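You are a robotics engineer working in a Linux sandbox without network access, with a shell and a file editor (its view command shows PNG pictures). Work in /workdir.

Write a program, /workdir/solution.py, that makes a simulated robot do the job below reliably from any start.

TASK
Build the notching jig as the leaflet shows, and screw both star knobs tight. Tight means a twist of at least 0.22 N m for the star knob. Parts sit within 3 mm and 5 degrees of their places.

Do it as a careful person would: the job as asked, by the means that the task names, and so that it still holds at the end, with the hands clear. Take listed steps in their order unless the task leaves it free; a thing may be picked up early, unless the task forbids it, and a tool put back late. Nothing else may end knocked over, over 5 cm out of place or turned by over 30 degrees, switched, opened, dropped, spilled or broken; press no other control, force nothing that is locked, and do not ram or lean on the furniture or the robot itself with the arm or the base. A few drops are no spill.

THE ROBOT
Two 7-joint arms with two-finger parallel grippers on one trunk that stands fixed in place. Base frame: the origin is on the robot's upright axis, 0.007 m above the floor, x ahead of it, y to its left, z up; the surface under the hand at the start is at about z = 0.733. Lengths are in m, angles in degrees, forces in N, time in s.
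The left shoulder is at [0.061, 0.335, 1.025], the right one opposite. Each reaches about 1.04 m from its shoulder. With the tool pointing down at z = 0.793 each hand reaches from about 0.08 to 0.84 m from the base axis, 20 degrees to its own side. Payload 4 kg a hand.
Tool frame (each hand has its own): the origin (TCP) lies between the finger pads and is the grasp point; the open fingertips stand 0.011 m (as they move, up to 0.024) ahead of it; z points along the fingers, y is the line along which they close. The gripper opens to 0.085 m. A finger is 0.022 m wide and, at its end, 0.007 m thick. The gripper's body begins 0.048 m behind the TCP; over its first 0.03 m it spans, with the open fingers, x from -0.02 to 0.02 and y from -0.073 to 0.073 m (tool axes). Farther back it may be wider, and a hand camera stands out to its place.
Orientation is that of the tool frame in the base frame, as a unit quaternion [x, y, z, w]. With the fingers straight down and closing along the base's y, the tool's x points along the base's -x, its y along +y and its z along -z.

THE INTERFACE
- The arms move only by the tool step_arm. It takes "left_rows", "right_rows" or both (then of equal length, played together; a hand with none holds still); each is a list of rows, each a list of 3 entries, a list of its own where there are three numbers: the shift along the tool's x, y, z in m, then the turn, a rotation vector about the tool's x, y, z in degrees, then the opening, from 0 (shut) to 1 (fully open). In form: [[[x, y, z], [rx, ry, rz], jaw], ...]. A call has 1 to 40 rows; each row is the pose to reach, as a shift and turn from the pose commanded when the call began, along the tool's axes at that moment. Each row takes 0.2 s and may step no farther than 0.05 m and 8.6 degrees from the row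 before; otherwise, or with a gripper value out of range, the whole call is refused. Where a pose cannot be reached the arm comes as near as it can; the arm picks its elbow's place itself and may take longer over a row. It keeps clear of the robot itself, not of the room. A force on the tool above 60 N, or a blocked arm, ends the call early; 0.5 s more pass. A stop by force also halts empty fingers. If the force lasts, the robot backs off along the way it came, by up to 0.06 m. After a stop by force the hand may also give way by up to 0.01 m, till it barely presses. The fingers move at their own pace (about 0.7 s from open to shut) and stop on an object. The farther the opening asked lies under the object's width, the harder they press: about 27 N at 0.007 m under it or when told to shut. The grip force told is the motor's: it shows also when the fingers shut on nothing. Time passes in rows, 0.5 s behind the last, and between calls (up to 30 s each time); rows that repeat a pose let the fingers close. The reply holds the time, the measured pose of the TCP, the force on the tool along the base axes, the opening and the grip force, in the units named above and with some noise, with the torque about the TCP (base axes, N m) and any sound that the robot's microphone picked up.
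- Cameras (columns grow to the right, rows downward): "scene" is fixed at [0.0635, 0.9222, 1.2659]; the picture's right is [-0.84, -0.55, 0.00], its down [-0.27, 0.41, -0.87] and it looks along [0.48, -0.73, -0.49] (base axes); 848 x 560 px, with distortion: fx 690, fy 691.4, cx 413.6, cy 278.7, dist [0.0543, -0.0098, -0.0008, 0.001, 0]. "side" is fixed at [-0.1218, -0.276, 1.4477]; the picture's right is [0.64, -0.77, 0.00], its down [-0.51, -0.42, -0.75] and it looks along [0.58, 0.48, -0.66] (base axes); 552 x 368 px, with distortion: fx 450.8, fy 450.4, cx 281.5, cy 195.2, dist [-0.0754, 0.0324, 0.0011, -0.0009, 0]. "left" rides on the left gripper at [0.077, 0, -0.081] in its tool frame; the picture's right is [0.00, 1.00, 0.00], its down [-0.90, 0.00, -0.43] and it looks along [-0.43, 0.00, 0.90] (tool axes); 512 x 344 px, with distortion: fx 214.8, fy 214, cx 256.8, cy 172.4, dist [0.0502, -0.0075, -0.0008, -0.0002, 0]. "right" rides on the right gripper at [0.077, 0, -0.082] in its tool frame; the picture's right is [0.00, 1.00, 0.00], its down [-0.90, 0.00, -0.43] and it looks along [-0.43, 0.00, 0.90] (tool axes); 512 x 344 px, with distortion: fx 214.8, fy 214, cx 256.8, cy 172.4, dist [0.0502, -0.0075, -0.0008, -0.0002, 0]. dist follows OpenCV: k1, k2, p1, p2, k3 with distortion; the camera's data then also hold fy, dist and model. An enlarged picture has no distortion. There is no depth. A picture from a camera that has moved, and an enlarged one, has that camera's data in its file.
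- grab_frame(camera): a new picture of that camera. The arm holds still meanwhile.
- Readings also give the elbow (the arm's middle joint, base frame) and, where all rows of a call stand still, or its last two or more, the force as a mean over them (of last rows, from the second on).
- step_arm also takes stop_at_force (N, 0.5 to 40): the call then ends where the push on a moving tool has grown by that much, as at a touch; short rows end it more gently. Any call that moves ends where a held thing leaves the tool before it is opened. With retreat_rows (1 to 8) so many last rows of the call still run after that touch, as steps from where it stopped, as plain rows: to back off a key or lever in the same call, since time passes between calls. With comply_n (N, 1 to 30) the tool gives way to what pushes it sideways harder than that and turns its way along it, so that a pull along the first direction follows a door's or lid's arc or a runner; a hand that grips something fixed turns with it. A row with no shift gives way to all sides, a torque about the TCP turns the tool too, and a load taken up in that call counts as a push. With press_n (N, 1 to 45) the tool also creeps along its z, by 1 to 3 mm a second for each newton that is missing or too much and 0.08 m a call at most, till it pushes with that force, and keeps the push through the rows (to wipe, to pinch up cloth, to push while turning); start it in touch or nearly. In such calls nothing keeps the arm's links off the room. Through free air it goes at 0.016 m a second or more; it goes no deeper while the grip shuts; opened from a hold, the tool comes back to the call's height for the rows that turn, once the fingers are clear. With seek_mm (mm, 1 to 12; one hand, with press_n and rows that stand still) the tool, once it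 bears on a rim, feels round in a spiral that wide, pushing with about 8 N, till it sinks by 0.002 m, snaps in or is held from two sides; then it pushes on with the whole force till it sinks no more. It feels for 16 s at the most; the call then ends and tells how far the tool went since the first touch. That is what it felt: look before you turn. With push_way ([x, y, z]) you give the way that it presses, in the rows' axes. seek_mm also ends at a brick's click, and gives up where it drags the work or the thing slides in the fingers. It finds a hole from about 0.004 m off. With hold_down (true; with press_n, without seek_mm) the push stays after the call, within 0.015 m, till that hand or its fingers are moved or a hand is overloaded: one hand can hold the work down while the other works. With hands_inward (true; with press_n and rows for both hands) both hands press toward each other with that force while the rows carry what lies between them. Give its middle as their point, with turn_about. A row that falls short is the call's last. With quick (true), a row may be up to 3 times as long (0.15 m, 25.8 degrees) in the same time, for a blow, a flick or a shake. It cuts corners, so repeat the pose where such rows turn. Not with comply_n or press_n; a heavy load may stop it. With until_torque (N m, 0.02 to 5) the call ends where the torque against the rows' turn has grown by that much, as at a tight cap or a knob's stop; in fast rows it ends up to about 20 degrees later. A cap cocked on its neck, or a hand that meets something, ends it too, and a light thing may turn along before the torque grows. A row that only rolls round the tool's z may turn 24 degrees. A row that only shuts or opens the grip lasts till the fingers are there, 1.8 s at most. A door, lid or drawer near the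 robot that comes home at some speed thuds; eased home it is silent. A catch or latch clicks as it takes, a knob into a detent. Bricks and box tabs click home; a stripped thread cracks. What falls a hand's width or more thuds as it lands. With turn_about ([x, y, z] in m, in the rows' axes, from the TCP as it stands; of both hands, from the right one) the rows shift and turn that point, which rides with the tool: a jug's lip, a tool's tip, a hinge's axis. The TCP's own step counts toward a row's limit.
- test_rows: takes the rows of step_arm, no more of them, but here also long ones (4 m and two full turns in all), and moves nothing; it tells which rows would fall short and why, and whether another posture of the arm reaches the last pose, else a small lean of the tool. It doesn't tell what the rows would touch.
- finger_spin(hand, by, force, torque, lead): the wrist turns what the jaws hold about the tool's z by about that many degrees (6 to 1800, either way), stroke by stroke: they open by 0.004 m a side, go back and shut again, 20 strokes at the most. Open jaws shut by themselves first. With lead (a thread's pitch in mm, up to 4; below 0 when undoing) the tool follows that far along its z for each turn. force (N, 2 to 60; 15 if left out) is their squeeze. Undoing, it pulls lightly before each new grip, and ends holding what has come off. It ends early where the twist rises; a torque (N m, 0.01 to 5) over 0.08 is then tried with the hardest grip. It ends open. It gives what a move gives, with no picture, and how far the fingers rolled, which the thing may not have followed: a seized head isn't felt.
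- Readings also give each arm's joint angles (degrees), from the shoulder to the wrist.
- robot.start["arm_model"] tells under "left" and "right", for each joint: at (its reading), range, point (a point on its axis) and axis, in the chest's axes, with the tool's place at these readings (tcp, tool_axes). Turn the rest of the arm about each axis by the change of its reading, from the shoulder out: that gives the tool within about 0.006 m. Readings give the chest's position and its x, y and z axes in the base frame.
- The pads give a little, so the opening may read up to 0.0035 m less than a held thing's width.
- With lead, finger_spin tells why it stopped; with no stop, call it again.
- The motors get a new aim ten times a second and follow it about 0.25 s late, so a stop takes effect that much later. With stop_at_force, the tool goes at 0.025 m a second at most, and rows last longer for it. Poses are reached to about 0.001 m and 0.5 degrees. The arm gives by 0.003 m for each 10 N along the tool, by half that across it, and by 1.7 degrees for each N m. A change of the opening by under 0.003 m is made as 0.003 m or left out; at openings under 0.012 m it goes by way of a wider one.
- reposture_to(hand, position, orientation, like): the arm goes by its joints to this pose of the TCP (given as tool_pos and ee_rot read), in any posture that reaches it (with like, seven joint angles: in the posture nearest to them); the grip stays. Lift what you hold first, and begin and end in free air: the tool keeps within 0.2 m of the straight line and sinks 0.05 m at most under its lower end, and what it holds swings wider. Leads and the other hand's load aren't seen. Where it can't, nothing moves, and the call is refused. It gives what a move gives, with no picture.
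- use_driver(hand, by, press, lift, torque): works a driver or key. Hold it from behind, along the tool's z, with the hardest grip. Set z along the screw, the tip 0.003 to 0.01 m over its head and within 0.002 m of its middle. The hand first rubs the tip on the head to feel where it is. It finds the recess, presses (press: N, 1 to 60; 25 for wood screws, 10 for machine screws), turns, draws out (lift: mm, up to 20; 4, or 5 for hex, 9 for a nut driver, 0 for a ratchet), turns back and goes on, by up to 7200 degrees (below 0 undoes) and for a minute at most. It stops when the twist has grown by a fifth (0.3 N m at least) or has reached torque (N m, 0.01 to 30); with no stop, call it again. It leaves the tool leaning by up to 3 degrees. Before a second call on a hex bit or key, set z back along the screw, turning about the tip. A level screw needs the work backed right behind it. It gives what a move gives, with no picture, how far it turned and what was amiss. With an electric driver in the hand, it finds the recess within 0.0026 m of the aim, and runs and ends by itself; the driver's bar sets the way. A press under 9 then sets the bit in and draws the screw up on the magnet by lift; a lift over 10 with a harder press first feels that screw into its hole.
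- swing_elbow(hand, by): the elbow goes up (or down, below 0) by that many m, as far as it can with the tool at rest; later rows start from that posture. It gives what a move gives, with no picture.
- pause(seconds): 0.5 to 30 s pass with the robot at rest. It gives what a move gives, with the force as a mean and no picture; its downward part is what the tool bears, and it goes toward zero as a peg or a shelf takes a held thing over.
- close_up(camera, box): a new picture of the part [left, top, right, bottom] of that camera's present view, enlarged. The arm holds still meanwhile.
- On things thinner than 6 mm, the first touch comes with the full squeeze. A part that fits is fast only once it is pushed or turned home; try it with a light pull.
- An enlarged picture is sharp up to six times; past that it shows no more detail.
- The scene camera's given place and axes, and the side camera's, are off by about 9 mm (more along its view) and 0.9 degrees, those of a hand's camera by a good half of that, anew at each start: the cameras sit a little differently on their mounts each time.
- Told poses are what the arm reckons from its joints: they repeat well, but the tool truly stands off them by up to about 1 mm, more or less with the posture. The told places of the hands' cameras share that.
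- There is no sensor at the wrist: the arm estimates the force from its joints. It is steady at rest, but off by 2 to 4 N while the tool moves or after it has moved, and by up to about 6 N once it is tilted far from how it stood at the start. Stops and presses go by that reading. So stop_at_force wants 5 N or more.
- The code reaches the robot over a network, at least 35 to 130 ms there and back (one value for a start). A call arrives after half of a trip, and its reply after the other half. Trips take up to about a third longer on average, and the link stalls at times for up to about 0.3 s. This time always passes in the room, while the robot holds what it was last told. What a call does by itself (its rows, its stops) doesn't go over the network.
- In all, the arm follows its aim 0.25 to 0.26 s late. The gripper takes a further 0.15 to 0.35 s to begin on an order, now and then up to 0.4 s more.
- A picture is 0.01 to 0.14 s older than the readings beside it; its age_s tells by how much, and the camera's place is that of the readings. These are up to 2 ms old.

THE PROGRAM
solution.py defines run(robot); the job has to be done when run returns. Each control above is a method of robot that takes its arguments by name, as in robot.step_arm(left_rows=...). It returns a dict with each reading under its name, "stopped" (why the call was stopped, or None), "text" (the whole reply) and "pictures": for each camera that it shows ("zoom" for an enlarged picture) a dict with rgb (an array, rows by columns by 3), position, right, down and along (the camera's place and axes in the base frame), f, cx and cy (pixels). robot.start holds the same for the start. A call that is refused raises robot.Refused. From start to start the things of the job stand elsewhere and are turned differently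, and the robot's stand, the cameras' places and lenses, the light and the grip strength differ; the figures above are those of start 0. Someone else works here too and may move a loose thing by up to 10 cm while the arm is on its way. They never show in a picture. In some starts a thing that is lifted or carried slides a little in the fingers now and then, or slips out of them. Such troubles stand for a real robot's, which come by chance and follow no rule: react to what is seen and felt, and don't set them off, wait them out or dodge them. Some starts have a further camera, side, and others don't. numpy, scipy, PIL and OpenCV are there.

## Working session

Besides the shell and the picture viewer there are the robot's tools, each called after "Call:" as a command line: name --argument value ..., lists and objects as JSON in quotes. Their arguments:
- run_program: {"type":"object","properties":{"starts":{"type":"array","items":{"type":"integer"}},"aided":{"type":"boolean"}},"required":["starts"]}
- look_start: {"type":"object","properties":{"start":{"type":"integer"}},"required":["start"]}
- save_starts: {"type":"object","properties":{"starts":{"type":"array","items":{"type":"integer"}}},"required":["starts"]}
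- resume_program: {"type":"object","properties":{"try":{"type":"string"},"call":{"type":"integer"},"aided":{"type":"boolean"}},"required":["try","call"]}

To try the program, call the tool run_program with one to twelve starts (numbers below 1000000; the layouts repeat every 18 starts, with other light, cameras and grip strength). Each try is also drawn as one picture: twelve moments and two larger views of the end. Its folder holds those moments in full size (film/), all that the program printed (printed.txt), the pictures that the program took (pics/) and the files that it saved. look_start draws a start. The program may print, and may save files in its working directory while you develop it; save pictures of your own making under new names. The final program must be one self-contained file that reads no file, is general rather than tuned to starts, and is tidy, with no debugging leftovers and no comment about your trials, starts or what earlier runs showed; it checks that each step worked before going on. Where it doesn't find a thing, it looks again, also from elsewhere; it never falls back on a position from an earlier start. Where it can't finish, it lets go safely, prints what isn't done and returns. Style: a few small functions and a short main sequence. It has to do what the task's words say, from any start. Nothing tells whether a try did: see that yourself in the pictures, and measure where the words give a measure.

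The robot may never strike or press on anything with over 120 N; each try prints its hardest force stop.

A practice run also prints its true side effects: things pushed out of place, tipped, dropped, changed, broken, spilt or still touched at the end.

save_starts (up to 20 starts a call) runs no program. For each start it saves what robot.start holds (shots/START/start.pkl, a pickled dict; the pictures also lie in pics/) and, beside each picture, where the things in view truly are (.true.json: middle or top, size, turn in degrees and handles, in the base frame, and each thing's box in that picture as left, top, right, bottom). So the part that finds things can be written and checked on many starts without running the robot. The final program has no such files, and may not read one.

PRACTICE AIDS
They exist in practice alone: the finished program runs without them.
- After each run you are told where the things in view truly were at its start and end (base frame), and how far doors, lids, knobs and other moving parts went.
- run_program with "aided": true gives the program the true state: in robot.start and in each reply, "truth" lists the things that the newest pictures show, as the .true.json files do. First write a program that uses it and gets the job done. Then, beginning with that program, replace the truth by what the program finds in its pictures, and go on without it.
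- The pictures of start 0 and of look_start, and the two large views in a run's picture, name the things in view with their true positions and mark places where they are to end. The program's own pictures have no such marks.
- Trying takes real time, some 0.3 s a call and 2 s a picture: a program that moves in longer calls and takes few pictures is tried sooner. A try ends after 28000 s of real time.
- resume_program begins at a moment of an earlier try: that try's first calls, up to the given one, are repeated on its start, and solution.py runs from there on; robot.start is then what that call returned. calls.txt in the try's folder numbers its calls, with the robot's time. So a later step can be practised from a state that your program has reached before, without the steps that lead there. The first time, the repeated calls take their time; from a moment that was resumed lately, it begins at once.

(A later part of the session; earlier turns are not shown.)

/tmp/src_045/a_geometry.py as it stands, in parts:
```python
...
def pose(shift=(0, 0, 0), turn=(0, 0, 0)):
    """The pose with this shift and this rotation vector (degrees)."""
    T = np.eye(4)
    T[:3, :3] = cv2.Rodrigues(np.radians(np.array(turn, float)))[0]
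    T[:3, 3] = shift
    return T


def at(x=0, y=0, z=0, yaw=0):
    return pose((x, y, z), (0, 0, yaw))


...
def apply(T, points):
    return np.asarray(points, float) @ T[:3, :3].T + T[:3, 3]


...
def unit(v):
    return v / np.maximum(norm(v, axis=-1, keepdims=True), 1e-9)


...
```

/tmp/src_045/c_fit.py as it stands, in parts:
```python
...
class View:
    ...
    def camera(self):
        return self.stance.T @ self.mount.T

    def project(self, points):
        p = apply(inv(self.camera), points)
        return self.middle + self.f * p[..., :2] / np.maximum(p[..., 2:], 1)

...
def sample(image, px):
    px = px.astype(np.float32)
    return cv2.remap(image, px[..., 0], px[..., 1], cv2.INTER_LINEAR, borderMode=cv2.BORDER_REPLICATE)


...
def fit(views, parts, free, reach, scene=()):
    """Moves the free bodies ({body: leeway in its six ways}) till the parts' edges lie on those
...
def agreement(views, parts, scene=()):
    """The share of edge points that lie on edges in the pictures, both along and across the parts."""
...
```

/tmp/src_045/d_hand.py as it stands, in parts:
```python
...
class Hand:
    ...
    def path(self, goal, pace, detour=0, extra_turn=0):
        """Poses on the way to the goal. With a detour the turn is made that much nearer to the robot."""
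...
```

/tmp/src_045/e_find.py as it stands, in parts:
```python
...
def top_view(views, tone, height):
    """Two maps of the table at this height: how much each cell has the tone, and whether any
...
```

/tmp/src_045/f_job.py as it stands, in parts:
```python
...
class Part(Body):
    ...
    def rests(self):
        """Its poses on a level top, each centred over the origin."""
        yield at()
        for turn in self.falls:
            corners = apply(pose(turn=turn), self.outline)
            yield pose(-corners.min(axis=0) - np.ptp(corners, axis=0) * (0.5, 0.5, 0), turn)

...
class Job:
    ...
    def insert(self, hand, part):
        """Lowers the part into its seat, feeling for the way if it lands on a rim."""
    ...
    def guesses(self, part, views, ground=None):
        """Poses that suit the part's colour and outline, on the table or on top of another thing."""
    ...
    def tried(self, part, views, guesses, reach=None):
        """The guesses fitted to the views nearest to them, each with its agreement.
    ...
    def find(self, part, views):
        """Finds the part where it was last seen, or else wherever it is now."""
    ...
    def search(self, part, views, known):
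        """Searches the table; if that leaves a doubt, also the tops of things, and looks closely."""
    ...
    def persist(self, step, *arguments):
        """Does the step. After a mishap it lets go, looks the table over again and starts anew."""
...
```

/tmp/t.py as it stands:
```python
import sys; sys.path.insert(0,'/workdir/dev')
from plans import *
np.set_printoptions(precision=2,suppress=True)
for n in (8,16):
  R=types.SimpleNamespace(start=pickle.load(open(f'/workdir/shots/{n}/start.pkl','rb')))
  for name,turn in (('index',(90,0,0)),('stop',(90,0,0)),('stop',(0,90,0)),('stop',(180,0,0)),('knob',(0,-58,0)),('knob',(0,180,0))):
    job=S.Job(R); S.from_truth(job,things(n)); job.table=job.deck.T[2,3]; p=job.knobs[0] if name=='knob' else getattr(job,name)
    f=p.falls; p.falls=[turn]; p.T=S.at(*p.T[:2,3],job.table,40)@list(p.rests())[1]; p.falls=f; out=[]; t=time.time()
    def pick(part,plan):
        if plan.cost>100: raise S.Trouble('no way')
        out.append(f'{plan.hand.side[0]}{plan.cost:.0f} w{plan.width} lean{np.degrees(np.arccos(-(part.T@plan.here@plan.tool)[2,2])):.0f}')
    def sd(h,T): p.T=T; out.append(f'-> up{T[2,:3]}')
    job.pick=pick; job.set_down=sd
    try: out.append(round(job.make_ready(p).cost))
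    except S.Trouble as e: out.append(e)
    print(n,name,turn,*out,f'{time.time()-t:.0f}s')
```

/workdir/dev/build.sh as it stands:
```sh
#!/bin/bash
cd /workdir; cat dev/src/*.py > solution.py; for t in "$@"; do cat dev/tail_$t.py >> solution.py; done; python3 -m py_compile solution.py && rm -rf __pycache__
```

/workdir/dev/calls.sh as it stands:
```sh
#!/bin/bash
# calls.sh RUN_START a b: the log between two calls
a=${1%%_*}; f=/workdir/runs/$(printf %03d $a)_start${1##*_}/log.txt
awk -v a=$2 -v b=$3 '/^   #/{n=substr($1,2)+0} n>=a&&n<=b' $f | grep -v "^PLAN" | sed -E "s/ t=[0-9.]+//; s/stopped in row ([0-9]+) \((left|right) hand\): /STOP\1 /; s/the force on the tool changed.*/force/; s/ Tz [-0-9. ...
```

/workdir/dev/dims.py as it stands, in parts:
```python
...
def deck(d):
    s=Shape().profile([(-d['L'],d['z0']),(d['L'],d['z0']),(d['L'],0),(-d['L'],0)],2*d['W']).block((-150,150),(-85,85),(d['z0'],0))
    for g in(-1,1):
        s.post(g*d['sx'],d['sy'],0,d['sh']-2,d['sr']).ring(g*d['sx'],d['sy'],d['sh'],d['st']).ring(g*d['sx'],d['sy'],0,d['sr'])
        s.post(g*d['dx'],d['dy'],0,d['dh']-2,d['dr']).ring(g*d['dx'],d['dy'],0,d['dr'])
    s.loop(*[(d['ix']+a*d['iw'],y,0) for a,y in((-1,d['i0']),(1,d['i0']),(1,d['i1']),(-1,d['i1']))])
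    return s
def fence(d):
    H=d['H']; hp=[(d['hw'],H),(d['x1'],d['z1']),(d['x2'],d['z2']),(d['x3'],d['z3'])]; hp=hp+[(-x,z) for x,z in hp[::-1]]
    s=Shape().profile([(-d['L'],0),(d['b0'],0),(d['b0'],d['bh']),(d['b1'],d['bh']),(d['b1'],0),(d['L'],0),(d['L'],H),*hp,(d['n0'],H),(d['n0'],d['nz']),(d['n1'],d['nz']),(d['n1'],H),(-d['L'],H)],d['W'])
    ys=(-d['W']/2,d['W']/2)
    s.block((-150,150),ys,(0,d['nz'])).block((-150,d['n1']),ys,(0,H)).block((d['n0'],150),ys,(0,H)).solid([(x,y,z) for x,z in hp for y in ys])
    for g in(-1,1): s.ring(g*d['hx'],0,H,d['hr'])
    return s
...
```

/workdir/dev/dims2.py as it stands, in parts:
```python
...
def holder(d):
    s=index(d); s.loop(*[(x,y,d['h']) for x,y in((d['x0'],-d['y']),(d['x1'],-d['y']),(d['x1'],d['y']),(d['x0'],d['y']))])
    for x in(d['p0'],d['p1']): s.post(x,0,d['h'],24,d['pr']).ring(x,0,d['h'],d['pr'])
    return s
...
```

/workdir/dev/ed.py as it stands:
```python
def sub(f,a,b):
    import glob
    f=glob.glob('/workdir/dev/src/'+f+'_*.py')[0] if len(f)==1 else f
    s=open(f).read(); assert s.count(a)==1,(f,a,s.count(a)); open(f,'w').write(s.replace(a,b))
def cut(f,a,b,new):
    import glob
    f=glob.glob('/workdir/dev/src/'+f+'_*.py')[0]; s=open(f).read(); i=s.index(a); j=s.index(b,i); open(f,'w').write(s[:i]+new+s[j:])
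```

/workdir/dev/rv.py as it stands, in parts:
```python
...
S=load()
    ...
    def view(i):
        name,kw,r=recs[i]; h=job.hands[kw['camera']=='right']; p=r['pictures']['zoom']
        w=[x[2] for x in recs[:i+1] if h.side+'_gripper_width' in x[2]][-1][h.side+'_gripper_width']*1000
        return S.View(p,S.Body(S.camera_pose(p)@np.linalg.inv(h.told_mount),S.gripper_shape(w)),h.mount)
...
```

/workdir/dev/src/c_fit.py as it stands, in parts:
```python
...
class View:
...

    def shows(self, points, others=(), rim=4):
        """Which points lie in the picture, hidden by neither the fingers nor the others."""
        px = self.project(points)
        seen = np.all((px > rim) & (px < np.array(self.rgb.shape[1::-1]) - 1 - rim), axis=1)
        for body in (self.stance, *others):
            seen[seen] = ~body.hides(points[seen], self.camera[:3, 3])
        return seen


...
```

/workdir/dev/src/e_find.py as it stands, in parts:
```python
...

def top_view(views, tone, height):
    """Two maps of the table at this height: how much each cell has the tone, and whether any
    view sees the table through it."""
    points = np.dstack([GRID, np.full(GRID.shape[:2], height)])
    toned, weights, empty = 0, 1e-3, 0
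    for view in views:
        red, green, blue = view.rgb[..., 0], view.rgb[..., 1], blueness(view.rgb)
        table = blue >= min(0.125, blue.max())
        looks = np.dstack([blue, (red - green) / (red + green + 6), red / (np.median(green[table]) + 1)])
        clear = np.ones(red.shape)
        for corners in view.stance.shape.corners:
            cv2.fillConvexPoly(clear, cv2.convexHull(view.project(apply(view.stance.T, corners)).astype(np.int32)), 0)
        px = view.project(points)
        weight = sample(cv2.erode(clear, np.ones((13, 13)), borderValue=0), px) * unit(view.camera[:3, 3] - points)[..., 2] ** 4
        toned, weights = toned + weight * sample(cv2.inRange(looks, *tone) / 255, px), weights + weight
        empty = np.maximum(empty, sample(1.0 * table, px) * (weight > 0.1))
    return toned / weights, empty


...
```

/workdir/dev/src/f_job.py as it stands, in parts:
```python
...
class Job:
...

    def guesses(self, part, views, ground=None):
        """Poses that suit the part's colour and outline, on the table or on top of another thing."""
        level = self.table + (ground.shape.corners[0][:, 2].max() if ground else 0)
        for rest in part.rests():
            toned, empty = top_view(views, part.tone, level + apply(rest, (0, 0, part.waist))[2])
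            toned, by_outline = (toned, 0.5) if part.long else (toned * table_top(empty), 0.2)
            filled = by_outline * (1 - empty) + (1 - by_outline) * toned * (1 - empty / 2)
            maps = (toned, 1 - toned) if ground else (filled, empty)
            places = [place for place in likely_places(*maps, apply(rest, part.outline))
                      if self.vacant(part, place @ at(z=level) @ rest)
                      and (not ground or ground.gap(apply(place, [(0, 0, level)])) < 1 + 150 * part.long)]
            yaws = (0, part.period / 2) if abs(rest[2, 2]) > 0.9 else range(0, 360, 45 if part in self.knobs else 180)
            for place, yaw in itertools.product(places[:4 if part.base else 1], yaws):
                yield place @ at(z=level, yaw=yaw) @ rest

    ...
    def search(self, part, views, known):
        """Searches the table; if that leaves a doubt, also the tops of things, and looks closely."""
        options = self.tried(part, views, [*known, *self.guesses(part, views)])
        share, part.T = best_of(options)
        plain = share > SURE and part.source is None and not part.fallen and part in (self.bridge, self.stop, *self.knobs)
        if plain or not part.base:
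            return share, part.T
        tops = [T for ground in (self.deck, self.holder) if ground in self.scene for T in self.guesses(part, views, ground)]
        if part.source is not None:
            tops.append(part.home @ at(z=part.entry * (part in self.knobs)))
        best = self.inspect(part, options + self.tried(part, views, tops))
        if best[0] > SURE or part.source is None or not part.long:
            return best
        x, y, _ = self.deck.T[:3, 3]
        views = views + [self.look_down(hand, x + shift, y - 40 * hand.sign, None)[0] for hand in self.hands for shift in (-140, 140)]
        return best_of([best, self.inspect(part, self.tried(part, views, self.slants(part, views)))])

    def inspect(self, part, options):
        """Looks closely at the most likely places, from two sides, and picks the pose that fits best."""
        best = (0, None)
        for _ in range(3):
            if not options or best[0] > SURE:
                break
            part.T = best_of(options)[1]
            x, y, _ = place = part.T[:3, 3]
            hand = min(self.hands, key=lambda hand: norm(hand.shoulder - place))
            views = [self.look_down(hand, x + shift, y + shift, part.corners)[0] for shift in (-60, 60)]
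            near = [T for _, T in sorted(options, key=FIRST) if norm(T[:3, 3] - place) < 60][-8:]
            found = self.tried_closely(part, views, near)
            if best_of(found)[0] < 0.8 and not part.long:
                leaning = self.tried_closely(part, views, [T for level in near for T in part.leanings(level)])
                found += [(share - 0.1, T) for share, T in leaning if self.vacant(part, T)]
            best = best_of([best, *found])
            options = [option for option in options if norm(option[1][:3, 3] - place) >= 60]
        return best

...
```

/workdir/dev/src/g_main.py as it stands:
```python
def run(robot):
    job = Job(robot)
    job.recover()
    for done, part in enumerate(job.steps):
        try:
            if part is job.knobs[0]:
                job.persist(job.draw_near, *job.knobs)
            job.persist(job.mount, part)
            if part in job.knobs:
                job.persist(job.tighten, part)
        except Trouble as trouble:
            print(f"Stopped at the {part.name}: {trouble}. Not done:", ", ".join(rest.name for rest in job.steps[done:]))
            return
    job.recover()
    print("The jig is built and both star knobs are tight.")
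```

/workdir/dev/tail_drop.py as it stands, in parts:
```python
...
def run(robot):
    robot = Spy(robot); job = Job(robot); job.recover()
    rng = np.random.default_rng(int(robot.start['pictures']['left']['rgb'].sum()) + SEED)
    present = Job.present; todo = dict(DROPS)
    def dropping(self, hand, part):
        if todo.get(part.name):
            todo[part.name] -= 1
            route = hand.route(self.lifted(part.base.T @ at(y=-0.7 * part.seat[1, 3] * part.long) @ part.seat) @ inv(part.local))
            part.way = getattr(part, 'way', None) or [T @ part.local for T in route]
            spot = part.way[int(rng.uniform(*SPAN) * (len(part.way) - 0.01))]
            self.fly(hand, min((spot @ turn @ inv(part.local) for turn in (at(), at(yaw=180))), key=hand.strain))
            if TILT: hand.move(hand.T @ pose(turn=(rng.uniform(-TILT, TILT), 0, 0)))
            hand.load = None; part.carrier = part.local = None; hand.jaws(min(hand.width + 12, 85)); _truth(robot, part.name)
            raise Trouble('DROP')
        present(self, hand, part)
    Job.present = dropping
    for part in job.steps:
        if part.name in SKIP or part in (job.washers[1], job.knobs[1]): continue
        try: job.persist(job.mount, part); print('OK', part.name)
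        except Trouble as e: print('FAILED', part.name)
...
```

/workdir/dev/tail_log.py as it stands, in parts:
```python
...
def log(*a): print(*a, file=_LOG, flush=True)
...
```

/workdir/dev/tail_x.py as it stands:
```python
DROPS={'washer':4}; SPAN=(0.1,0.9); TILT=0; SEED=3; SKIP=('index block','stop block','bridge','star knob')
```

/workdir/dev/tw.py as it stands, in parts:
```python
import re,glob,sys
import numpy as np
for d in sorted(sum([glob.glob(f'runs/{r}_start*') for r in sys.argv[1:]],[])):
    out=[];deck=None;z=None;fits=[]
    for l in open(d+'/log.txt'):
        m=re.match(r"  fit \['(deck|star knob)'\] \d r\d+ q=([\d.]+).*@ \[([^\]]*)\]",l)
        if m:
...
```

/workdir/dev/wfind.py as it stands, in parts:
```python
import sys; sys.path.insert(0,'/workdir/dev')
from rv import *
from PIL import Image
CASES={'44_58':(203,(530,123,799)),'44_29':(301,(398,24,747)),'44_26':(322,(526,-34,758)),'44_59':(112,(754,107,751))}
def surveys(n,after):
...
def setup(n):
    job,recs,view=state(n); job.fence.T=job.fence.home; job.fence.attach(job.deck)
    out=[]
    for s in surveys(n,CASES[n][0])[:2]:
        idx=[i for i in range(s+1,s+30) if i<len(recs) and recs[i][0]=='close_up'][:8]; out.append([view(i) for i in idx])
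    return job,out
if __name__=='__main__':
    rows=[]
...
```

```bash
cd /workdir && cat > /tmp/e.py <<'E'
import sys; sys.path.insert(0,'/workdir/dev')
from ed import *
sub('c','''    def shows(self, points, others=(), rim=4):''','''    def clear_of(self, *bodies):
        """A mask of the pixels that none of these bodies covers."""
        clear = np.ones(self.rgb.shape[:2])
        for corners in (apply(body.T, corners) for body in bodies for corners in body.shape.corners):
            cv2.fillConvexPoly(clear, cv2.convexHull(self.project(corners).astype(np.int32)), 0)
        return clear

    def shows(self, points, others=(), rim=4):''')
sub('e','''def top_view(views, tone, height):
    """Two maps of the table at this height: how much each cell has the tone, and whether any
    view sees the table through it."""''','''def top_view(views, tone, height, screens=()):
    """Two maps of the table at this height: how much each cell has the tone, and whether any
    view sees the table through it. What the fingers or the screens cover does not count."""''')
cut('e','''        clear = np.ones(red.shape)''','''        toned, weights = toned +''','''        clear = cv2.erode(view.clear_of(view.stance), np.ones((13, 13)), borderValue=0) * view.clear_of(*screens)
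        px = view.project(points)
        weight = sample(clear, px) * unit(view.camera[:3, 3] - points)[..., 2] ** 4
''')
sub('f','''    def guesses(self, part, views, ground=None):
        """Poses that suit the part's colour and outline, on the table or on top of another thing."""
        level = self.table + (ground.shape.corners[0][:, 2].max() if ground else 0)
        for rest in part.rests():
            toned, empty = top_view(views, part.tone, level + apply(rest, (0, 0, part.waist))[2])
''','''    def guesses(self, part, views, ground=None, height=0):
        """Poses that suit the part's colour and outline, on the table or on a ground of this height."""
        level = self.table + height
        screens = [] if ground or part.long or part.source is None else set(self.scene) - {part}
        for rest in part.rests():
            toned, empty = top_view(views, part.tone, level + apply(rest, (0, 0, part.waist))[2], screens)
''')
sub('f','''        tops = [T for ground in (self.deck, self.holder) if ground in self.scene for T in self.guesses(part, views, ground)]
''','''        grounds = [(self.deck, 20), (self.holder, 14)] + [(self.fence, 54), (self.fence, 62)] * (self.fence.mounted and not part.long)
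        tops = [T for ground, height in grounds if ground in self.scene for T in self.guesses(part, views, ground, height)]
''')
sub('f','''        best = (0, None)
        for _ in range(3):''','''        best = (0, None)
        for _ in range(2 + self.surveys):''')
sub('g','if part is job.knobs[0]:','if part is job.washers[0]:')
E
python3 /tmp/e.py && cat > /tmp/w2.py <<'E'
import sys; sys.path.insert(0,'/workdir/dev')
from wfind import *
for n,(c,p) in CASES.items():
    job,sv=setup(n)
    w=min(job.washers,key=lambda w:S.agreement(sv[0],[w])); w.source=w.T
    for views in sv:
        w.T=None
        def insp(part,o):
            o=sorted(o,key=S.FIRST,reverse=True); out=[]
            while o:
                q,T=o[0]; d=np.linalg.norm(T[:3,3]-p); out.append(f'{q:.2f}'+(f'*{T[:3,3].round()}' if d<25 else '')); o=[x for x in o if np.linalg.norm((x[1]-T)[:3,3])>=60]
            print(n,' '.join(out[:10])); return 1,None
        job.inspect=insp; job.search(w,views,[job.holder.T@S.at(x,0,24) for x in (-52,-2,2,52)])
E
python3 /tmp/w2.py
```

```text
44_58 0.76*[530. 123. 799.] 0.64 0.43 0.38 0.33 0.26 0.20
44_58 0.70*[531. 123. 799.] 0.59 0.43 0.38 0.36 0.23 0.22 0.16
44_29 0.63 0.52 0.47 0.37 0.34
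44_29 0.52 0.48 0.44 0.42 0.31 0.27*[402.  31. 757.] 0.22 -0.01
44_26 0.57 0.51 0.49 0.43 0.38 0.30 0.05
44_26 0.76*[526. -37. 747.] 0.58 0.41 0.41 0.40 0.31 0.25
44_59 0.60*[755. 107. 749.] 0.58 0.47 0.45 0.41 0.40 0.38 0.37 0.33 0.26
44_59 0.80*[755. 107. 749.] 0.47 0.45 0.42 0.39 0.36 0.33 0.33 0.32 0.29
```

```bash
cd /workdir && python3 - <<'E'
import sys; sys.path.insert(0,'/workdir/dev')
from ed import *
sub('/workdir/dev/tail_drop.py',"        try: job.persist(job.mount, part)","        if part is job.washers[0]: job.persist(job.draw_near, *job.knobs)\n        try: job.persist(job.mount, part)")
sub('f','''        """Looks closely at the most likely places, from two sides, and picks the pose that fits best."""''','''        """Looks closely at the likeliest places, more of them with each survey, and picks the best fit."""''')
E
echo "DROPS={'washer':4}; SPAN=(0.0,0.8); TILT=0; SEED=3; SKIP=('index block','stop block','bridge','star knob')" > dev/tail_x.py; dev/build.sh log drop x
```

```text
(no output)
```

Call:
run_program --starts '[56,59,26,58,31,33]' --aided true

```text
start 56: the program ran to its end; ended at 739 s after 343 calls; force stops 0; side effects: none; picture: runs/046_start56/film.png
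truly, at the start (base frame, m): jig deck middle [0.635, 0.183, 0.779], turned -147.0 degrees; low bridge middle [0.634, 0.541, 0.762], turned -166.0 degrees; dark index block middle [0.475, -0.192, 0.752], turned 6.0 degrees; notched fence middle [0.658, 0.407, 0.774], turned 1.0 degrees; stop block middle [0.664, -0.136, 0.767], turned -137.0 degrees; washer middle [0.794, -0.001, 0.768], turned -97.0 degrees; washer middle [0.788, -0.054, 0.768], turned -97.0 degrees; star knob middle [0.602, -0.008, 0.755], turned 165.0 degrees; star knob middle [0.503, -0.128, 0.755], turned 83.0 degrees
truly, at the end (base frame, m): jig deck middle [0.595, 0.168, 0.779], turned -148.0 degrees; low bridge middle [0.634, 0.541, 0.762], turned -166.0 degrees; dark index block middle [0.475, -0.192, 0.752], turned 6.0 degrees; notched fence middle [0.625, 0.119, 0.794], turned -148.0 degrees; stop block middle [0.664, -0.136, 0.767], turned -137.0 degrees; washer middle [0.794, -0.001, 0.768], turned -97.0 degrees; washer middle [0.732, 0.185, 0.806], turned -101.0 degrees; star knob middle [0.602, -0.008, 0.755], turned 165.0 degrees; star knob middle [0.503, -0.128, 0.755], turned 83.0 degrees; leaflet middle [0.946, 0.268, 0.876], turned -84.0 degrees; washer holder middle [0.788, -0.052, 0.757], turned -97.0 degrees
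0.1 OK fence
@ 122 Trouble: DROP
@ 186 Trouble: the left hand's move ended early (out of reach)
@ 230 Trouble: the left hand's move ended early (out of reach)
@ 283 Trouble: the left hand's move ended early (out of reach)
OK washer

start 59: the program ran to its end; ended at 1131 s after 538 calls; force stops 0; side effects: none; picture: runs/046_start59/film.png
truly, at the start (base frame, m): jig deck middle [0.673, 0.183, 0.786], turned -105.0 degrees; low bridge middle [0.618, 0.527, 0.768], turned -162.0 degrees; dark index block middle [0.537, -0.044, 0.758], turned 24.0 degrees; notched fence middle [0.669, 0.392, 0.78], turned 3.0 degrees; stop block middle [0.564, -0.223, 0.773], turned -139.0 degrees; washer middle [0.774, -0.047, 0.775], turned -97.0 degrees; washer middle [0.767, -0.1, 0.775], turned -97.0 degrees; star knob middle [0.48, 0.261, 0.762], turned -19.0 degrees; star knob middle [0.549, -0.137, 0.762], turned -81.0 degrees; washer holder middle [0.768, -0.098, 0.764], turned -97.0 degrees
truly, at the end (base frame, m): jig deck middle [0.634, 0.167, 0.786], turned -105.0 degrees; low bridge middle [0.618, 0.527, 0.768], turned -162.0 degrees; dark index block middle [0.537, -0.044, 0.758], turned 24.0 degrees; notched fence middle [0.689, 0.151, 0.8], turned -105.0 degrees; stop block middle [0.564, -0.223, 0.773], turned -139.0 degrees; washer middle [0.774, -0.047, 0.775], turned -97.0 degrees; washer middle [0.73, 0.21, 0.771], turned 4.0 degrees; star knob middle [0.48, 0.261, 0.762], turned -19.0 degrees; star knob middle [0.549, -0.137, 0.762], turned -81.0 degrees; dark wedge middle [0.506, 0.63, 0.793], turned -84.0 degrees; dark wedge middle [0.5, 0.69, 0.793], turned -84.0 degrees; wedge holder middle [0.503, 0.66, 0.764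], turned -84.0 degrees
0.8 OK fence
@ 119 Trouble: DROP
@ 186 Trouble: the fingers missed the washer
@ 224 Trouble: the left hand's move ended early (out of reach)
@ 269 Trouble: DROP
@ 327 Trouble: the washer was not found
@ 380 Trouble: the washer was not found
@ 435 Trouble: the washer was not found
@ 488 Trouble: the washer was not found
@ 537 Trouble: the washer was not found
FAILED washer

start 26: the program ran to its end; ended at 633 s after 330 calls; force stops 0; side effects: none; picture: runs/046_start26/film.png
truly, at the start (base frame, m): jig deck middle [0.425, 0.105, 0.785], turned -174.0 degrees; low bridge middle [0.502, 0.452, 0.767], turned -12.0 degrees; dark index block middle [0.375, -0.027, 0.757], turned 69.0 degrees; notched fence middle [0.485, 0.278, 0.779], turned -9.0 degrees; stop block middle [0.393, -0.237, 0.772], turned 125.0 degrees; washer middle [0.511, -0.084, 0.774], turned -53.0 degrees; washer middle [0.544, -0.127, 0.774], turned -53.0 degrees; star knob middle [0.393, -0.126, 0.761], turned 143.0 degrees; star knob middle [0.556, -0.255, 0.761], turned -62.0 degrees; washer holder middle [0.543, -0.126, 0.763], turned -53.0 degrees; leaflet middle [0.828, 0.201, 0.881], turned -85.0 degrees
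truly, at the end (base frame, m): jig deck middle [0.425, 0.104, 0.785], turned -174.0 degrees; low bridge middle [0.502, 0.452, 0.767], turned -12.0 degrees; dark index block middle [0.375, -0.027, 0.757], turned 69.0 degrees; notched fence middle [0.43, 0.047, 0.799], turned -175.0 degrees; stop block middle [0.393, -0.237, 0.772], turned 125.0 degrees; washer middle [0.516, -0.09, 0.774], turned -53.0 degrees; washer middle [0.554, 0.058, 0.812], turned 179.0 degrees; star knob middle [0.393, -0.126, 0.761], turned 143.0 degrees; star knob middle [0.556, -0.255, 0.761], turned -62.0 degrees; washer holder middle [0.547, -0.13, 0.763], turned -53.0 degrees; dark wedge middle [0.326, 0.582, 0.792], turned -84.0 degrees; dark wedge middle [0.32, 0.641, 0.792], turned -84.0 degrees; leaflet middle [0.828, 0.201, 0.881], turned -85.0 degrees; wedge holder middle [0.323, 0.611, 0.763], turned -84.0 degrees
1.6 0.0 OK fence
@ 116 Trouble: DROP
@ 155 Trouble: DROP
@ 192 Trouble: the washer slipped out of the fingers
@ 237 Trouble: DROP
@ 276 Trouble: DROP
OK washer

start 58: the program ran to its end; ended at 868 s after 393 calls; force stops 0; side effects: none; picture: runs/046_start58/film.png
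truly, at the start (base frame, m): jig deck middle [0.475, 0.055, 0.78], turned -90.0 degrees; low bridge middle [0.607, 0.413, 0.762], turned 175.0 degrees; dark index block middle [0.424, -0.177, 0.752], turned -87.0 degrees; notched fence middle [0.506, 0.258, 0.774], turned 179.0 degrees; stop block middle [0.333, -0.029, 0.767], turned -69.0 degrees; washer middle [0.507, -0.187, 0.769], turned -92.0 degrees; washer middle [0.505, -0.241, 0.769], turned -92.0 degrees; star knob middle [0.336, -0.239, 0.756], turned -128.0 degrees; star knob middle [0.619, -0.332, 0.756], turned 76.0 degrees; washer holder middle [0.505, -0.239, 0.758], turned -92.0 degrees; leaflet middle [0.775, -0.057, 0.876], turned -74.0 degrees
truly, at the end (base frame, m): jig deck middle [0.475, 0.055, 0.78], turned -90.0 degrees; low bridge middle [0.607, 0.413, 0.762], turned 175.0 degrees; dark index block middle [0.424, -0.177, 0.752], turned -87.0 degrees; notched fence middle [0.533, 0.055, 0.794], turned -90.0 degrees; stop block middle [0.333, -0.029, 0.767], turned -69.0 degrees; washer middle [0.533, 0.18, 0.807], turned 116.0 degrees; washer middle [0.505, -0.241, 0.769], turned -92.0 degrees; star knob middle [0.336, -0.239, 0.756], turned -128.0 degrees; star knob middle [0.619, -0.332, 0.756], turned 76.0 degrees; leaflet middle [0.775, -0.057, 0.876], turned -74.0 degrees; dark wedge middle [0.38, 0.515, 0.787], turned -90.0 degrees; wedge holder middle [0.38, 0.545, 0.758], turned -90.0 degrees; dark wedge middle [0.38, 0.575, 0.787], turned -90.0 degrees; washer holder middle [0.505, -0.239, 0.758], turned -92.0 degrees
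0.8 OK fence
@ 105 Trouble: DROP
@ 147 Trouble: the washer slipped out of the fingers
@ 188 Trouble: DROP
@ 233 Trouble: DROP
@ 270 Trouble: the fingers missed the washer
@ 313 Trouble: the fingers missed the washer
OK washer

start 31: the program ran to its end; ended at 584 s after 278 calls; force stops 0; side effects: none; picture: runs/046_start31/film.png
truly, at the start (base frame, m): jig deck middle [0.472, 0.043, 0.768], turned -92.0 degrees; low bridge middle [0.532, 0.363, 0.751], turned -2.0 degrees; dark index block middle [0.616, 0.002, 0.741], turned 89.0 degrees; notched fence middle [0.437, 0.265, 0.763], turned 168.0 degrees; stop block middle [0.341, -0.104, 0.756], turned 28.0 degrees; washer middle [0.498, -0.206, 0.757], turned -89.0 degrees; washer middle [0.499, -0.26, 0.757], turned -89.0 degrees; star knob middle [0.324, 0.139, 0.744], turned -61.0 degrees; star knob middle [0.412, -0.224, 0.744], turned -108.0 degrees; washer holder middle [0.499, -0.258, 0.746], turned -89.0 degrees; leaflet middle [0.795, 0.026, 0.865], turned -87.0 degrees; dark wedge middle [0.395, 0.506, 0.776], turned -92.0 degrees
truly, at the end (base frame, m): jig deck middle [0.465, 0.043, 0.768], turned -90.0 degrees; low bridge middle [0.532, 0.363, 0.751], turned -2.0 degrees; dark index block middle [0.616, 0.002, 0.741], turned 89.0 degrees; notched fence middle [0.523, 0.042, 0.783], turned -90.0 degrees; stop block middle [0.341, -0.104, 0.756], turned 28.0 degrees; washer middle [0.525, 0.167, 0.795], turned -118.0 degrees; washer middle [0.499, -0.26, 0.757], turned -89.0 degrees; star knob middle [0.324, 0.139, 0.744], turned -61.0 degrees; star knob middle [0.412, -0.224, 0.744], turned -108.0 degrees; leaflet middle [0.795, 0.026, 0.865], turned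 -87.0 degrees; dark wedge middle [0.395, 0.506, 0.776], turned -92.0 degrees; wedge holder middle [0.396, 0.536, 0.747], turned -92.0 degrees; dark wedge middle [0.397, 0.566, 0.776], turned -92.0 degrees; washer holder middle [0.499, -0.258, 0.746], turned -89.0 degrees
1.2 OK fence
@ 102 Trouble: DROP
@ 142 Trouble: DROP
@ 180 Trouble: DROP
@ 223 Trouble: DROP
OK washer

start 33: the program ran to its end; ended at 981 s after 478 calls; force stops 0; side effects: none; picture: runs/046_start33/film.png
truly, at the start (base frame, m): jig deck middle [0.37, 0.169, 0.77], turned -93.0 degrees; low bridge middle [0.47, 0.528, 0.752], turned 1.0 degrees; dark index block middle [0.699, -0.096, 0.742], turned -46.0 degrees; notched fence middle [0.518, 0.281, 0.764], turned 91.0 degrees; stop block middle [0.555, -0.014, 0.757], turned -3.0 degrees; washer middle [0.514, -0.106, 0.759], turned -100.0 degrees; washer middle [0.504, -0.159, 0.759], turned -100.0 degrees; star knob middle [0.379, -0.15, 0.746], turned -11.0 degrees; star knob middle [0.299, -0.095, 0.746], turned 38.0 degrees; washer holder middle [0.505, -0.158, 0.748], turned -100.0 degrees; leaflet middle [0.767, 0.18, 0.866], turned -90.0 degrees
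truly, at the end (base frame, m): jig deck middle [0.376, 0.153, 0.77], turned -96.0 degrees; low bridge middle [0.47, 0.528, 0.752], turned 1.0 degrees; dark index block middle [0.699, -0.096, 0.742], turned -46.0 degrees; notched fence middle [0.433, 0.148, 0.784], turned -96.0 degrees; stop block middle [0.555, -0.014, 0.757], turned -3.0 degrees; washer middle [0.514, -0.106, 0.759], turned -100.0 degrees; washer middle [0.464, 0.092, 0.743], turned 142.0 degrees; star knob middle [0.379, -0.15, 0.746], turned -11.0 degrees; star knob middle [0.299, -0.095, 0.746], turned 38.0 degrees; dark wedge middle [0.282, 0.596, 0.777], turned -84.0 degrees; dark wedge middle [0.276, 0.656, 0.777], turned -84.0 degrees; wedge holder middle [0.279, 0.626, 0.748], turned -84.0 degrees
0.6 OK fence
@ 104 Trouble: DROP
@ 146 Trouble: the fingers met something over the washer
@ 188 Trouble: DROP
@ 233 Trouble: DROP
@ 281 Trouble: the washer was not found
@ 333 Trouble: the washer was not found
@ 380 Trouble: the washer was not found
@ 428 Trouble: the washer was not found
@ 477 Trouble: the washer was not found
FAILED washer
```

```bash
cd /workdir && dev/calls.sh 46_56 184 186 170; echo; grep TRUTH runs/046_start26/log.txt | head -4; dev/calls.sh 46_26 186 192 150; echo; grep TRUTH runs/046_start58/log.txt | grep -v "0.505, -0.241"; dev/calls.sh 46_58 141 147 150; echo; dev/calls.sh 46_58 266 270 150;  echo; dev/calls.sh 46_58 310 313 150; echo; grep TRUTH runs/046_start{33,59}/log.txt | grep -v "0.514, -0.106\|0.774, -0.047"; dev/calls.sh 46_59 183 186 150;  dev/calls.sh 46_33 143 146 150
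```

```text
 #185 step l 13r [0.75 0.08 -107.92] [0. -0. -0.] -> [690.3 79. 870.7] F [0.1, 0.6, -0.3] w 23.2 43.5 q [17, 62, -17, 38, 15, 81, 13] 
 #186 step l 16r [23.76 -46.56 -2.95] [-5.1 -0. 107.4] -> [723.3 95. 872.4] F [1.0, -0.8, 0.6] w 23.2 43.6 q [19, 78, -22, 1, 22, 104, 97] 
TROUBLE the left hands move ended early (out of reach) 186
RECOVER [] call 186

  TRUTH washer [0.511, -0.084, 0.774] yaw -53.0 tilt 0 [0.772, 0.775]
  TRUTH washer [0.544, -0.066, 0.764] yaw -53.0 tilt 0 [0.762, 0.765]
  TRUTH washer [0.512, -0.085, 0.774] yaw -53.0 tilt 0 [0.772, 0.775]
  TRUTH washer [0.55, -0.02, 0.75] yaw -85.0 tilt 0 [0.748, 0.751]
 #187 step r 3r [0.22 0.96 0.62] [-0. 0.2 -3.4] -> [549.5 -20.7 786.3] F [-1.1, 0.6, 1.2] w 36.0 0.1 q [10, 61, -47, 75, 46, 63, -13] 
 #188 step r 3r [-0.06 -0.08 -0.45] [0. -0.1 -0.3] -> [549.6 -20.6 787.2] F [0.5, 0.8, 0.5] w 36.0 0.0 q [10, 61, -47, 75, 46, 64, -12] 
 #189 step r 8r [-0.03 -0.02 19.08] [-0. 0. -0.] {stop_at_force: 8} -> [549.4 -20.4 771.1] F [-0.9, 0.3, 6.5] w 36.0 0.1 q [10, 63, -48, 75, 48, 63, -
 #190 step r 3r [-0. 0. 0.] [-0. -0. -0.] -> [549.6 -19.5 772.1] F [-1.2, 1.3, 7.3] w 23.2 38.4 q [10, 63, -48, 75, 48, 63, -14] 
 fit [washer] 1 r2 q=0.86 [-0.11 0.17 0.09 -0. 0.02 4.91] @ [549.12 -20.68 748.12] 54.91
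 SOUND heard thud
 #192 step r 13r [0.47 0.23 -107.59] [-0. -0. 0.] -> [550. -20.8 875.5] F [-0.8, 1.6, 1.0] w 0.0 29.4 q [9, 55, -51, 70, 41, 74, -9] STOP13 the held t
TROUBLE the washer slipped out of the fingers 192
RECOVER [] call 192

  TRUTH washer [0.495, -0.076, 0.765] yaw -70.0 tilt 180 [0.763, 0.766]
  TRUTH washer [0.525, 0.122, 0.799] yaw 1.0 tilt 180 [0.797, 0.8]
  TRUTH washer [0.499, 0.006, 0.765] yaw -170.0 tilt 0 [0.763, 0.766]
 #142 step l 3r [-0.58 0.58 -0.22] [0.1 0. 0.5] -> [493.4 -75.6 803.3] F [0.2, -0.2, 1.1] w 36.3 0.0 q [34, 54, -18, 71, 17, 58, -61] 
 #143 step l 8r [-0. 0. 18.6] [-0. 0. 0.] {stop_at_force: 8} -> [492.9 -75.7 785.7] F [0.2, 0.8, 2.0] w 36.3 0.6 q [34, 55, -19, 72, 19, 56, -62] 
 #144 step l 3r [-0. 0. 0.] [-0. 0. 0.] -> [493.5 -75.6 786.7] F [0.7, 0.0, 3.2] w 23.1 32.8 q [34, 55, -19, 71, 19, 57, -62] 
 fit [washer] 1 r2 q=0.88 [-0.26 0.61 -0.01 -0. 0. -0.62] @ [493.51 -75.85 764.61] -174.34
 #146 step l 12r [-0.07 -0.01 -88.] [-0. -0. 0.] -> [493.2 -75.5 873.4] F [1.0, 0.5, -1.4] w 23.1 32.8 q [33, 49, -20, 67, 16, 67, -60] 
 #147 step l 11r [15.2 27.7 -1.91] [0.3 -0.3 62.2] -> [509.3 -97.6 875.2] F [-0.9, 1.2, -0.4] w 0.0 26.7 q [31, 55, -32, 58, 27, 74, -12] STOP8 the he
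TROUBLE the washer slipped out of the fingers 147
RECOVER [] call 147

 #267 step r 3r [0.12 1.48 0.16] [-0.1 0.1 0.7] -> [498.4 5.7 803.5] F [-0.4, 1.0, 0.9] w 36.3 0.1 q [30, 44, -16, 92, 26, 38, -50] 
 #268 step r 3r [-0.2 0.23 -0.07] [-0.1 0. 0.1] -> [498.3 5.7 803.3] F [-0.3, 1.0, 0.9] w 36.3 0.1 q [30, 44, -16, 93, 26, 38, -50] 
 #269 step r 8r [-3.2 0.04 18.31] [-0. 0. 0.] {stop_at_force: 8} -> [498.2 5.1 787.7] F [-1.7, -1.3, 5.6] w 36.7 1.1 q [31, 46, -15, 93, 27, 36, -51] 
 #270 step r 3r [0. 0. 0.] [-0. 0. 0.] -> [499. 6.5 791.4] F [-2.0, -2.3, 10.4] w 0.0 22.6 q [31, 45, -15, 93, 27, 36, -51] 
TROUBLE the fingers missed the washer 270
RECOVER [] call 270

 #310 step l 3r [-0.12 0.44 -0.01] [0.1 0.1 0.1] -> [498. -2.1 803.6] F [-0.4, -0.8, -0.3] w 36.3 0.0 q [37, 43, -6, 93, 16, 38, -50] 
 #311 step l 3r [-0.11 0.44 -0.07] [0.1 0.1 0.1] -> [497.4 -3.1 803.6] F [-0.5, -0.5, 0.8] w 36.3 0.0 q [37, 43, -5, 93, 16, 38, -50] 
 #312 step l 8r [-3.28 0.05 18.45] [0. -0. 0.] {stop_at_force: 8} -> [497.6 -3.8 787.3] F [-0.2, 0.7, 4.7] w 36.3 0.1 q [38, 45, -5, 93, 17, 36, -51] 
 #313 step l 3r [0. 0. 0.] [0. -0. 0.] -> [498.9 -3.9 791.] F [-2.4, 2.1, 8.7] w 0.0 22.9 q [37, 45, -5, 92, 17, 36, -50] 
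TROUBLE the fingers missed the washer 313
RECOVER [] call 313

runs/046_start33/log.txt:  TRUTH washer [0.461, 0.057, 0.735] yaw -117.0 tilt 0 [0.733, 0.736]
runs/046_start33/log.txt:  TRUTH washer [0.472, 0.066, 0.735] yaw 25.0 tilt 0 [0.733, 0.736]
runs/046_start33/log.txt:  TRUTH washer [0.464, 0.092, 0.743] yaw 142.0 tilt 51 [0.73, 0.756]
runs/046_start59/log.txt:  TRUTH washer [0.738, 0.065, 0.751] yaw -48.0 tilt 0 [0.749, 0.752]
runs/046_start59/log.txt:  TRUTH washer [0.73, 0.21, 0.771] yaw 4.0 tilt 0 [0.769, 0.772]
 #183 step l 3r [0.44 -0.28 -0.11] [0.1 -0.2 -0.] -> [724.3 35.5 787.8] F [-0.8, -0.3, 0.3] w 36.1 0.1 q [19, 66, -14, 46, 15, 60, -5] 
 #184 step l 3r [-0.3 0.36 -0.3] [-0. 0.1 0.2] -> [723.8 34.7 789.4] F [-0.3, -0.8, 0.0] w 36.1 0.1 q [19, 66, -14, 46, 15, 60, -4] 
 #185 step l 8r [-3.4 0. 19.74] [0. -0. -0.] {stop_at_force: 8} -> [723.3 35.7 773.5] F [-1.4, 0.3, 2.7] w 36.1 0.0 q [19, 66, -14, 47, 15, 58, -4] ST
 #186 step l 3r [0. 0. 0.] [-0. 0. -0.] -> [724.6 35.1 777.4] F [-0.7, 0.1, 6.5] w 0.0 32.7 q [19, 66, -14, 46, 15, 59, -4] 
TROUBLE the fingers missed the washer 186
RECOVER [] call 186
 #143 step l 3r [-3.66 1.16 -4.9] [0.6 -0.6 -0.] -> [461.4 55.7 769.2] F [-1.3, 0.7, 5.6] w 35.3 1.4 q [22, 46, -20, 98, 22, 39, -52] 
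 #144 step l 3r [-0.58 -0.61 -2.1] [0.3 -0.2 -0.2] -> [460.9 55.8 770.2] F [0.7, -2.1, 3.5] w 39.7 1.5 q [22, 46, -20, 98, 22, 40, -52] 
 #145 step l 3r [-0.28 -0.57 -1.49] [0.2 -0.1 0.] -> [461.4 57.1 771.3] F [0.2, -1.1, 4.6] w 34.4 1.0 q [22, 46, -20, 98, 22, 40, -53] 
 #146 step l 7r [-0.07 -0.07 17.54] [-0. 0. -0.] {stop_at_force: 8} -> [460.8 57.3 767.2] F [-1.1, -1.6, 4.0] w 39.1 0.7 q [22, 46, -19, 98, 22, 40, -
TROUBLE the fingers met something over the washer 146
RECOVER [] call 146
```

```bash
cd /workdir && python3 - <<'E'
import sys; sys.path.insert(0,'/workdir/dev')
from ed import *
sub('/workdir/dev/wfind.py',"CASES={'44_58':(203,(530,123,799)),'44_29':(301,(398,24,747)),'44_26':(322,(526,-34,758)),'44_59':(112,(754,107,751))}",
"ALL={'44_58':(203,(530,123,799)),'44_29':(301,(398,24,747)),'44_26':(322,(526,-34,758)),'44_59':(112,(754,107,751)),'46_33':(233,(464,92,743)),'46_59':(269,(730,210,771))}\nCASES={k:ALL[k] for k in (sys.argv[1:] or ALL)}")
sub('/workdir/dev/wfind.py',"    return job,out\n","""    import re
    run=glob.glob('/workdir/runs/%03d_start%s'%(int(n.split('_')[0]),n.split('_')[1]))[0]
    l=[l for l in open(run+'/log.txt') if l.startswith("  fit ['deck']")][-1]; v=[float(x) for x in re.findall(r'-?[0-9]+\\.?[0-9]*',l.split('@')[1])]
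    job.deck.T=S.at(*v); job.find(job.deck,out[0])
    return job,out
""")
E
python3 dev/wfind.py 46_33 46_59 44_29
```

```text
46_33 (346, 512, 3) [] 16 [(864, 38), (888, 80), (882, 238), (284, 114), (894, 34), (278, 78)]
46_33 (346, 512, 3) [] 14 [(598, 760), (878, 108), (634, 754), (278, 26), (286, 156), (292, 210)]
46_59 (346, 512, 3) [] 34 [(870, 456), (888, 58), (1020, 60), (874, 352), (528, 54), (876, 310)]
46_59 (346, 512, 3) [(32, array([734., 204.]))] 34 [(872, 458), (890, 56), (602, 318), (1022, 60), (994, 58), (1004, 58)]
44_29 (346, 512, 3) [] 4 [(876, 240), (888, 64), (850, 244), (600, 780)]
44_29 (346, 512, 3) [] 13 [(860, 180), (872, 40), (870, 162), (886, 192), (900, -14), (878, 228)]
```

View /workdir/pics/a.png

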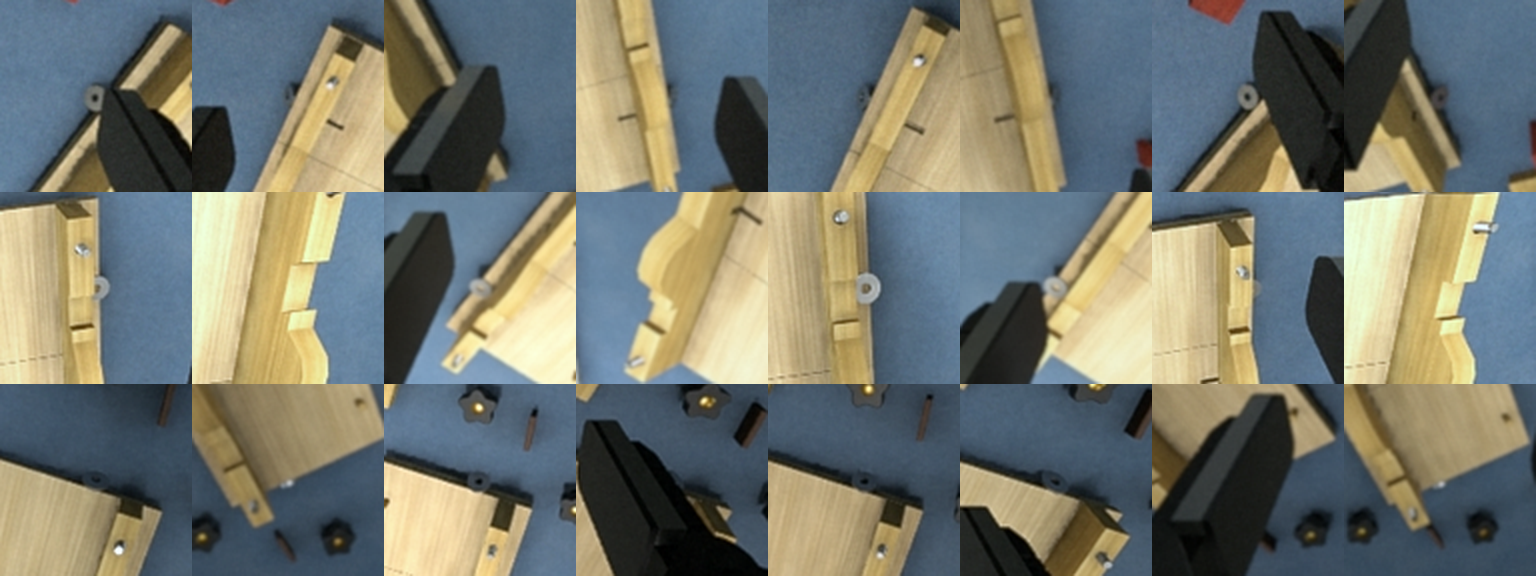

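```bash
cd /workdir && cat > /tmp/w3.py <<'E'
import sys; sys.path.insert(0,'/workdir/dev')
from wfind import *
from multiprocessing import Pool
def propped(self):
    for ground in (self.deck, self.holder):
        x, y, _ = ground.shape.corners[0].max(axis=0)
        for yaw, out, side in ((0,x,y),(90,y,x),(180,x,y),(270,y,x)):
            for along in np.arange(-side, side+1, 8):
                yield ground.T @ S.at(yaw=yaw) @ S.pose((out + 6, along, 10), (0, 55, 0))
def one(n):
    c,p=CASES[n]; job,sv=setup(n); res=[]
    w=min(job.washers,key=lambda w:S.agreement(sv[0],[w])); w.source=w.T
    for views in sv:
        t=time.time(); o=sorted(job.tried(w,views,propped(job)),key=S.FIRST,reverse=True); out=[]
        while o:
            q,T=o[0]; d=np.linalg.norm(T[:3,3]-p); out.append(f'{q:.2f}'+(f'*{T[:3,3].round()}{T[2,2]:.2f}' if d<60 else '')); o=[x for x in o if np.linalg.norm((x[1]-T)[:3,3])>=60]
        res.append(f"{n} {p} {time.time()-t:.0f}s "+' '.join(out[:10]))
    return '\n'.join(res)
with Pool(2) as P: print('\n'.join(P.map(one,list(CASES),1)))
E
python3 /tmp/w3.py 46_33 44_29 44_26
```

```text
46_33 (464, 92, 743) 18s 0.66*[462.  94. 740.]0.69 0.56 0.55 0.51 0.51 0.48 0.44 0.39 0.39 0.36
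46_33 (464, 92, 743) 18s 0.68*[462.  95. 740.]0.68 0.66 0.63 0.62 0.60 0.57 0.44 0.38 0.38 0.34
44_29 (398, 24, 747) 19s 0.67*[400.  27. 746.]0.48 0.54 0.50 0.48 0.45 0.44 0.44 0.43 0.40 0.30
44_29 (398, 24, 747) 19s 0.56*[399.  27. 747.]0.48 0.49 0.47 0.43 0.42 0.42 0.36 0.35 0.35 0.30
44_26 (526, -34, 758) 18s 0.72*[525. -36. 755.]0.66 0.54 0.54 0.52 0.48 0.44 0.42 0.42 0.39 0.38
44_26 (526, -34, 758) 21s 0.85*[526. -36. 755.]0.71 0.55 0.47 0.47 0.45 0.44 0.43 0.43 0.41 0.40
```

```bash
cd /workdir && diff /tmp/src_043/f_job.py /tmp/src_045/f_job.py; grep -h -A1 "MOUNT \['washer'\]" runs/045*/log.txt | grep plan; grep -h "plan.* \|CLOSELY washer" runs/046_start58/log.txt | tail -12 | cut -c1-120; grep -h "fit \['deck'\]" runs/046_start58/log.txt | tail -1
```

```text
116c116
<                         .goes(deck, at(x, 58, 62), 11.2, (0, 24, 1.5, 2.7), (0, 24, 1.5, 0.6)) for x in (-125, 125)]
---
>                         .goes(deck, at(x, 58, 62), 11.2, (0, 24, 1.5, 0.6)) for x in (-125, 125)]
226c226,227
<         """From above the part: measures it and lowers the open fingers round it."""
---
>         """From above the part: measures it and lowers the open fingers round it.
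>         At a washer they reach farther, so that they bear on the ground if it lies flat."""
232,233c233,234
<         overreach = 1.3 * (part in self.washers)
<         if hand.lower(hand.T[2, 3] - (part.T @ tool)[2, 3] + overreach, 3) > 3:
---
>         overreach = 4.5 * (part in self.washers)
>         if hand.lower(hand.T[2, 3] - (part.T @ tool)[2, 3] + overreach, 3) > 3 + overreach:
292c293
<         floor = part.home[2, 3] + max(1.7 - tips, 0)
---
>         floor = part.home[2, 3] + max(0.7 - tips, 0)
  plan 2.81 left [ -7.21   0.   -23.99   0.    30.     0.  ] 0.0
  plan 2.81 left [ -7.21   0.   -23.99   0.    30.     0.  ] 0.0
  plan 0.63 right [ -0.     0.   -24.58   0.     0.     0.  ] 0.0
  plan 1.99 right [ -3.2   0.  -24.9   0.   20.    0. ] 0.0
  plan 0.43 right [  -0.     -0.    -24.58   -0.     -0.   -180.  ] 0.0
  plan 1.31 left [  1.55   0.   -24.67   0.   -10.     0.  ] 0.0
  plan 0.58 right [ -0.     0.   -24.58   0.     0.     0.  ] 0.0
  plan 0.61 right [ -0.     0.   -24.58   0.     0.     0.  ] 0.0
  plan 1.29 left [ -1.55   0.   -24.67   0.    10.     0.  ] 0.0
  plan 0.55 right [  -0.     -0.    -24.58   -0.     -0.   -180.  ] 0.0
  plan 3.64 left [ -7.21   0.   -23.99   0.    30.     0.  ] 0.0
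  plan 1.95 right [ -3.2   0.  -24.9   0.   20.    0. ] 0.0
  CLOSELY washer 2 0.80[494. -76. 764.][0. 0. 1.]
  plan 6.59 left [ -0.     0.   -24.58   0.     0.     0.  ] 0.0
  CLOSELY washer 2 0.82[486. -67. 764.][-0.  0.  1.]
  plan 4.09 left [ -0.     0.   -24.58   0.     0.     0.  ] 0.0
  CLOSELY washer 3 0.87[524. 122. 799.][ 0. -0.  1.]
  plan 3.97 left [  -0.     -0.    -24.58   -0.     -0.   -180.  ] 0.0
  CLOSELY washer 2 0.86[498.   7. 765.][-0. -0.  1.]
  plan 8.93 right [ -1.55   0.   -24.67   0.    10.     0.  ] 0.0
  CLOSELY washer 3 0.79[501.  -3. 765.][ 0. -0.  1.]
  CLOSELY washer 18 0.88[501.  -3. 763.][0.07 0.04 1.  ]
  plan 7.66 left [ -1.55   0.   -24.67   0.    10.     0.  ] 0.0
  plan 4.03 left [ -0.     0.   -24.58   0.     0.     0.  ] 0.0
  fit ['deck'] 2 r4 q=0.92 0.1s [ 0.2   0.22 -0.05 -0.1  -0.04  0.09] @ [473.02  55.78 744.47] -90.22
```

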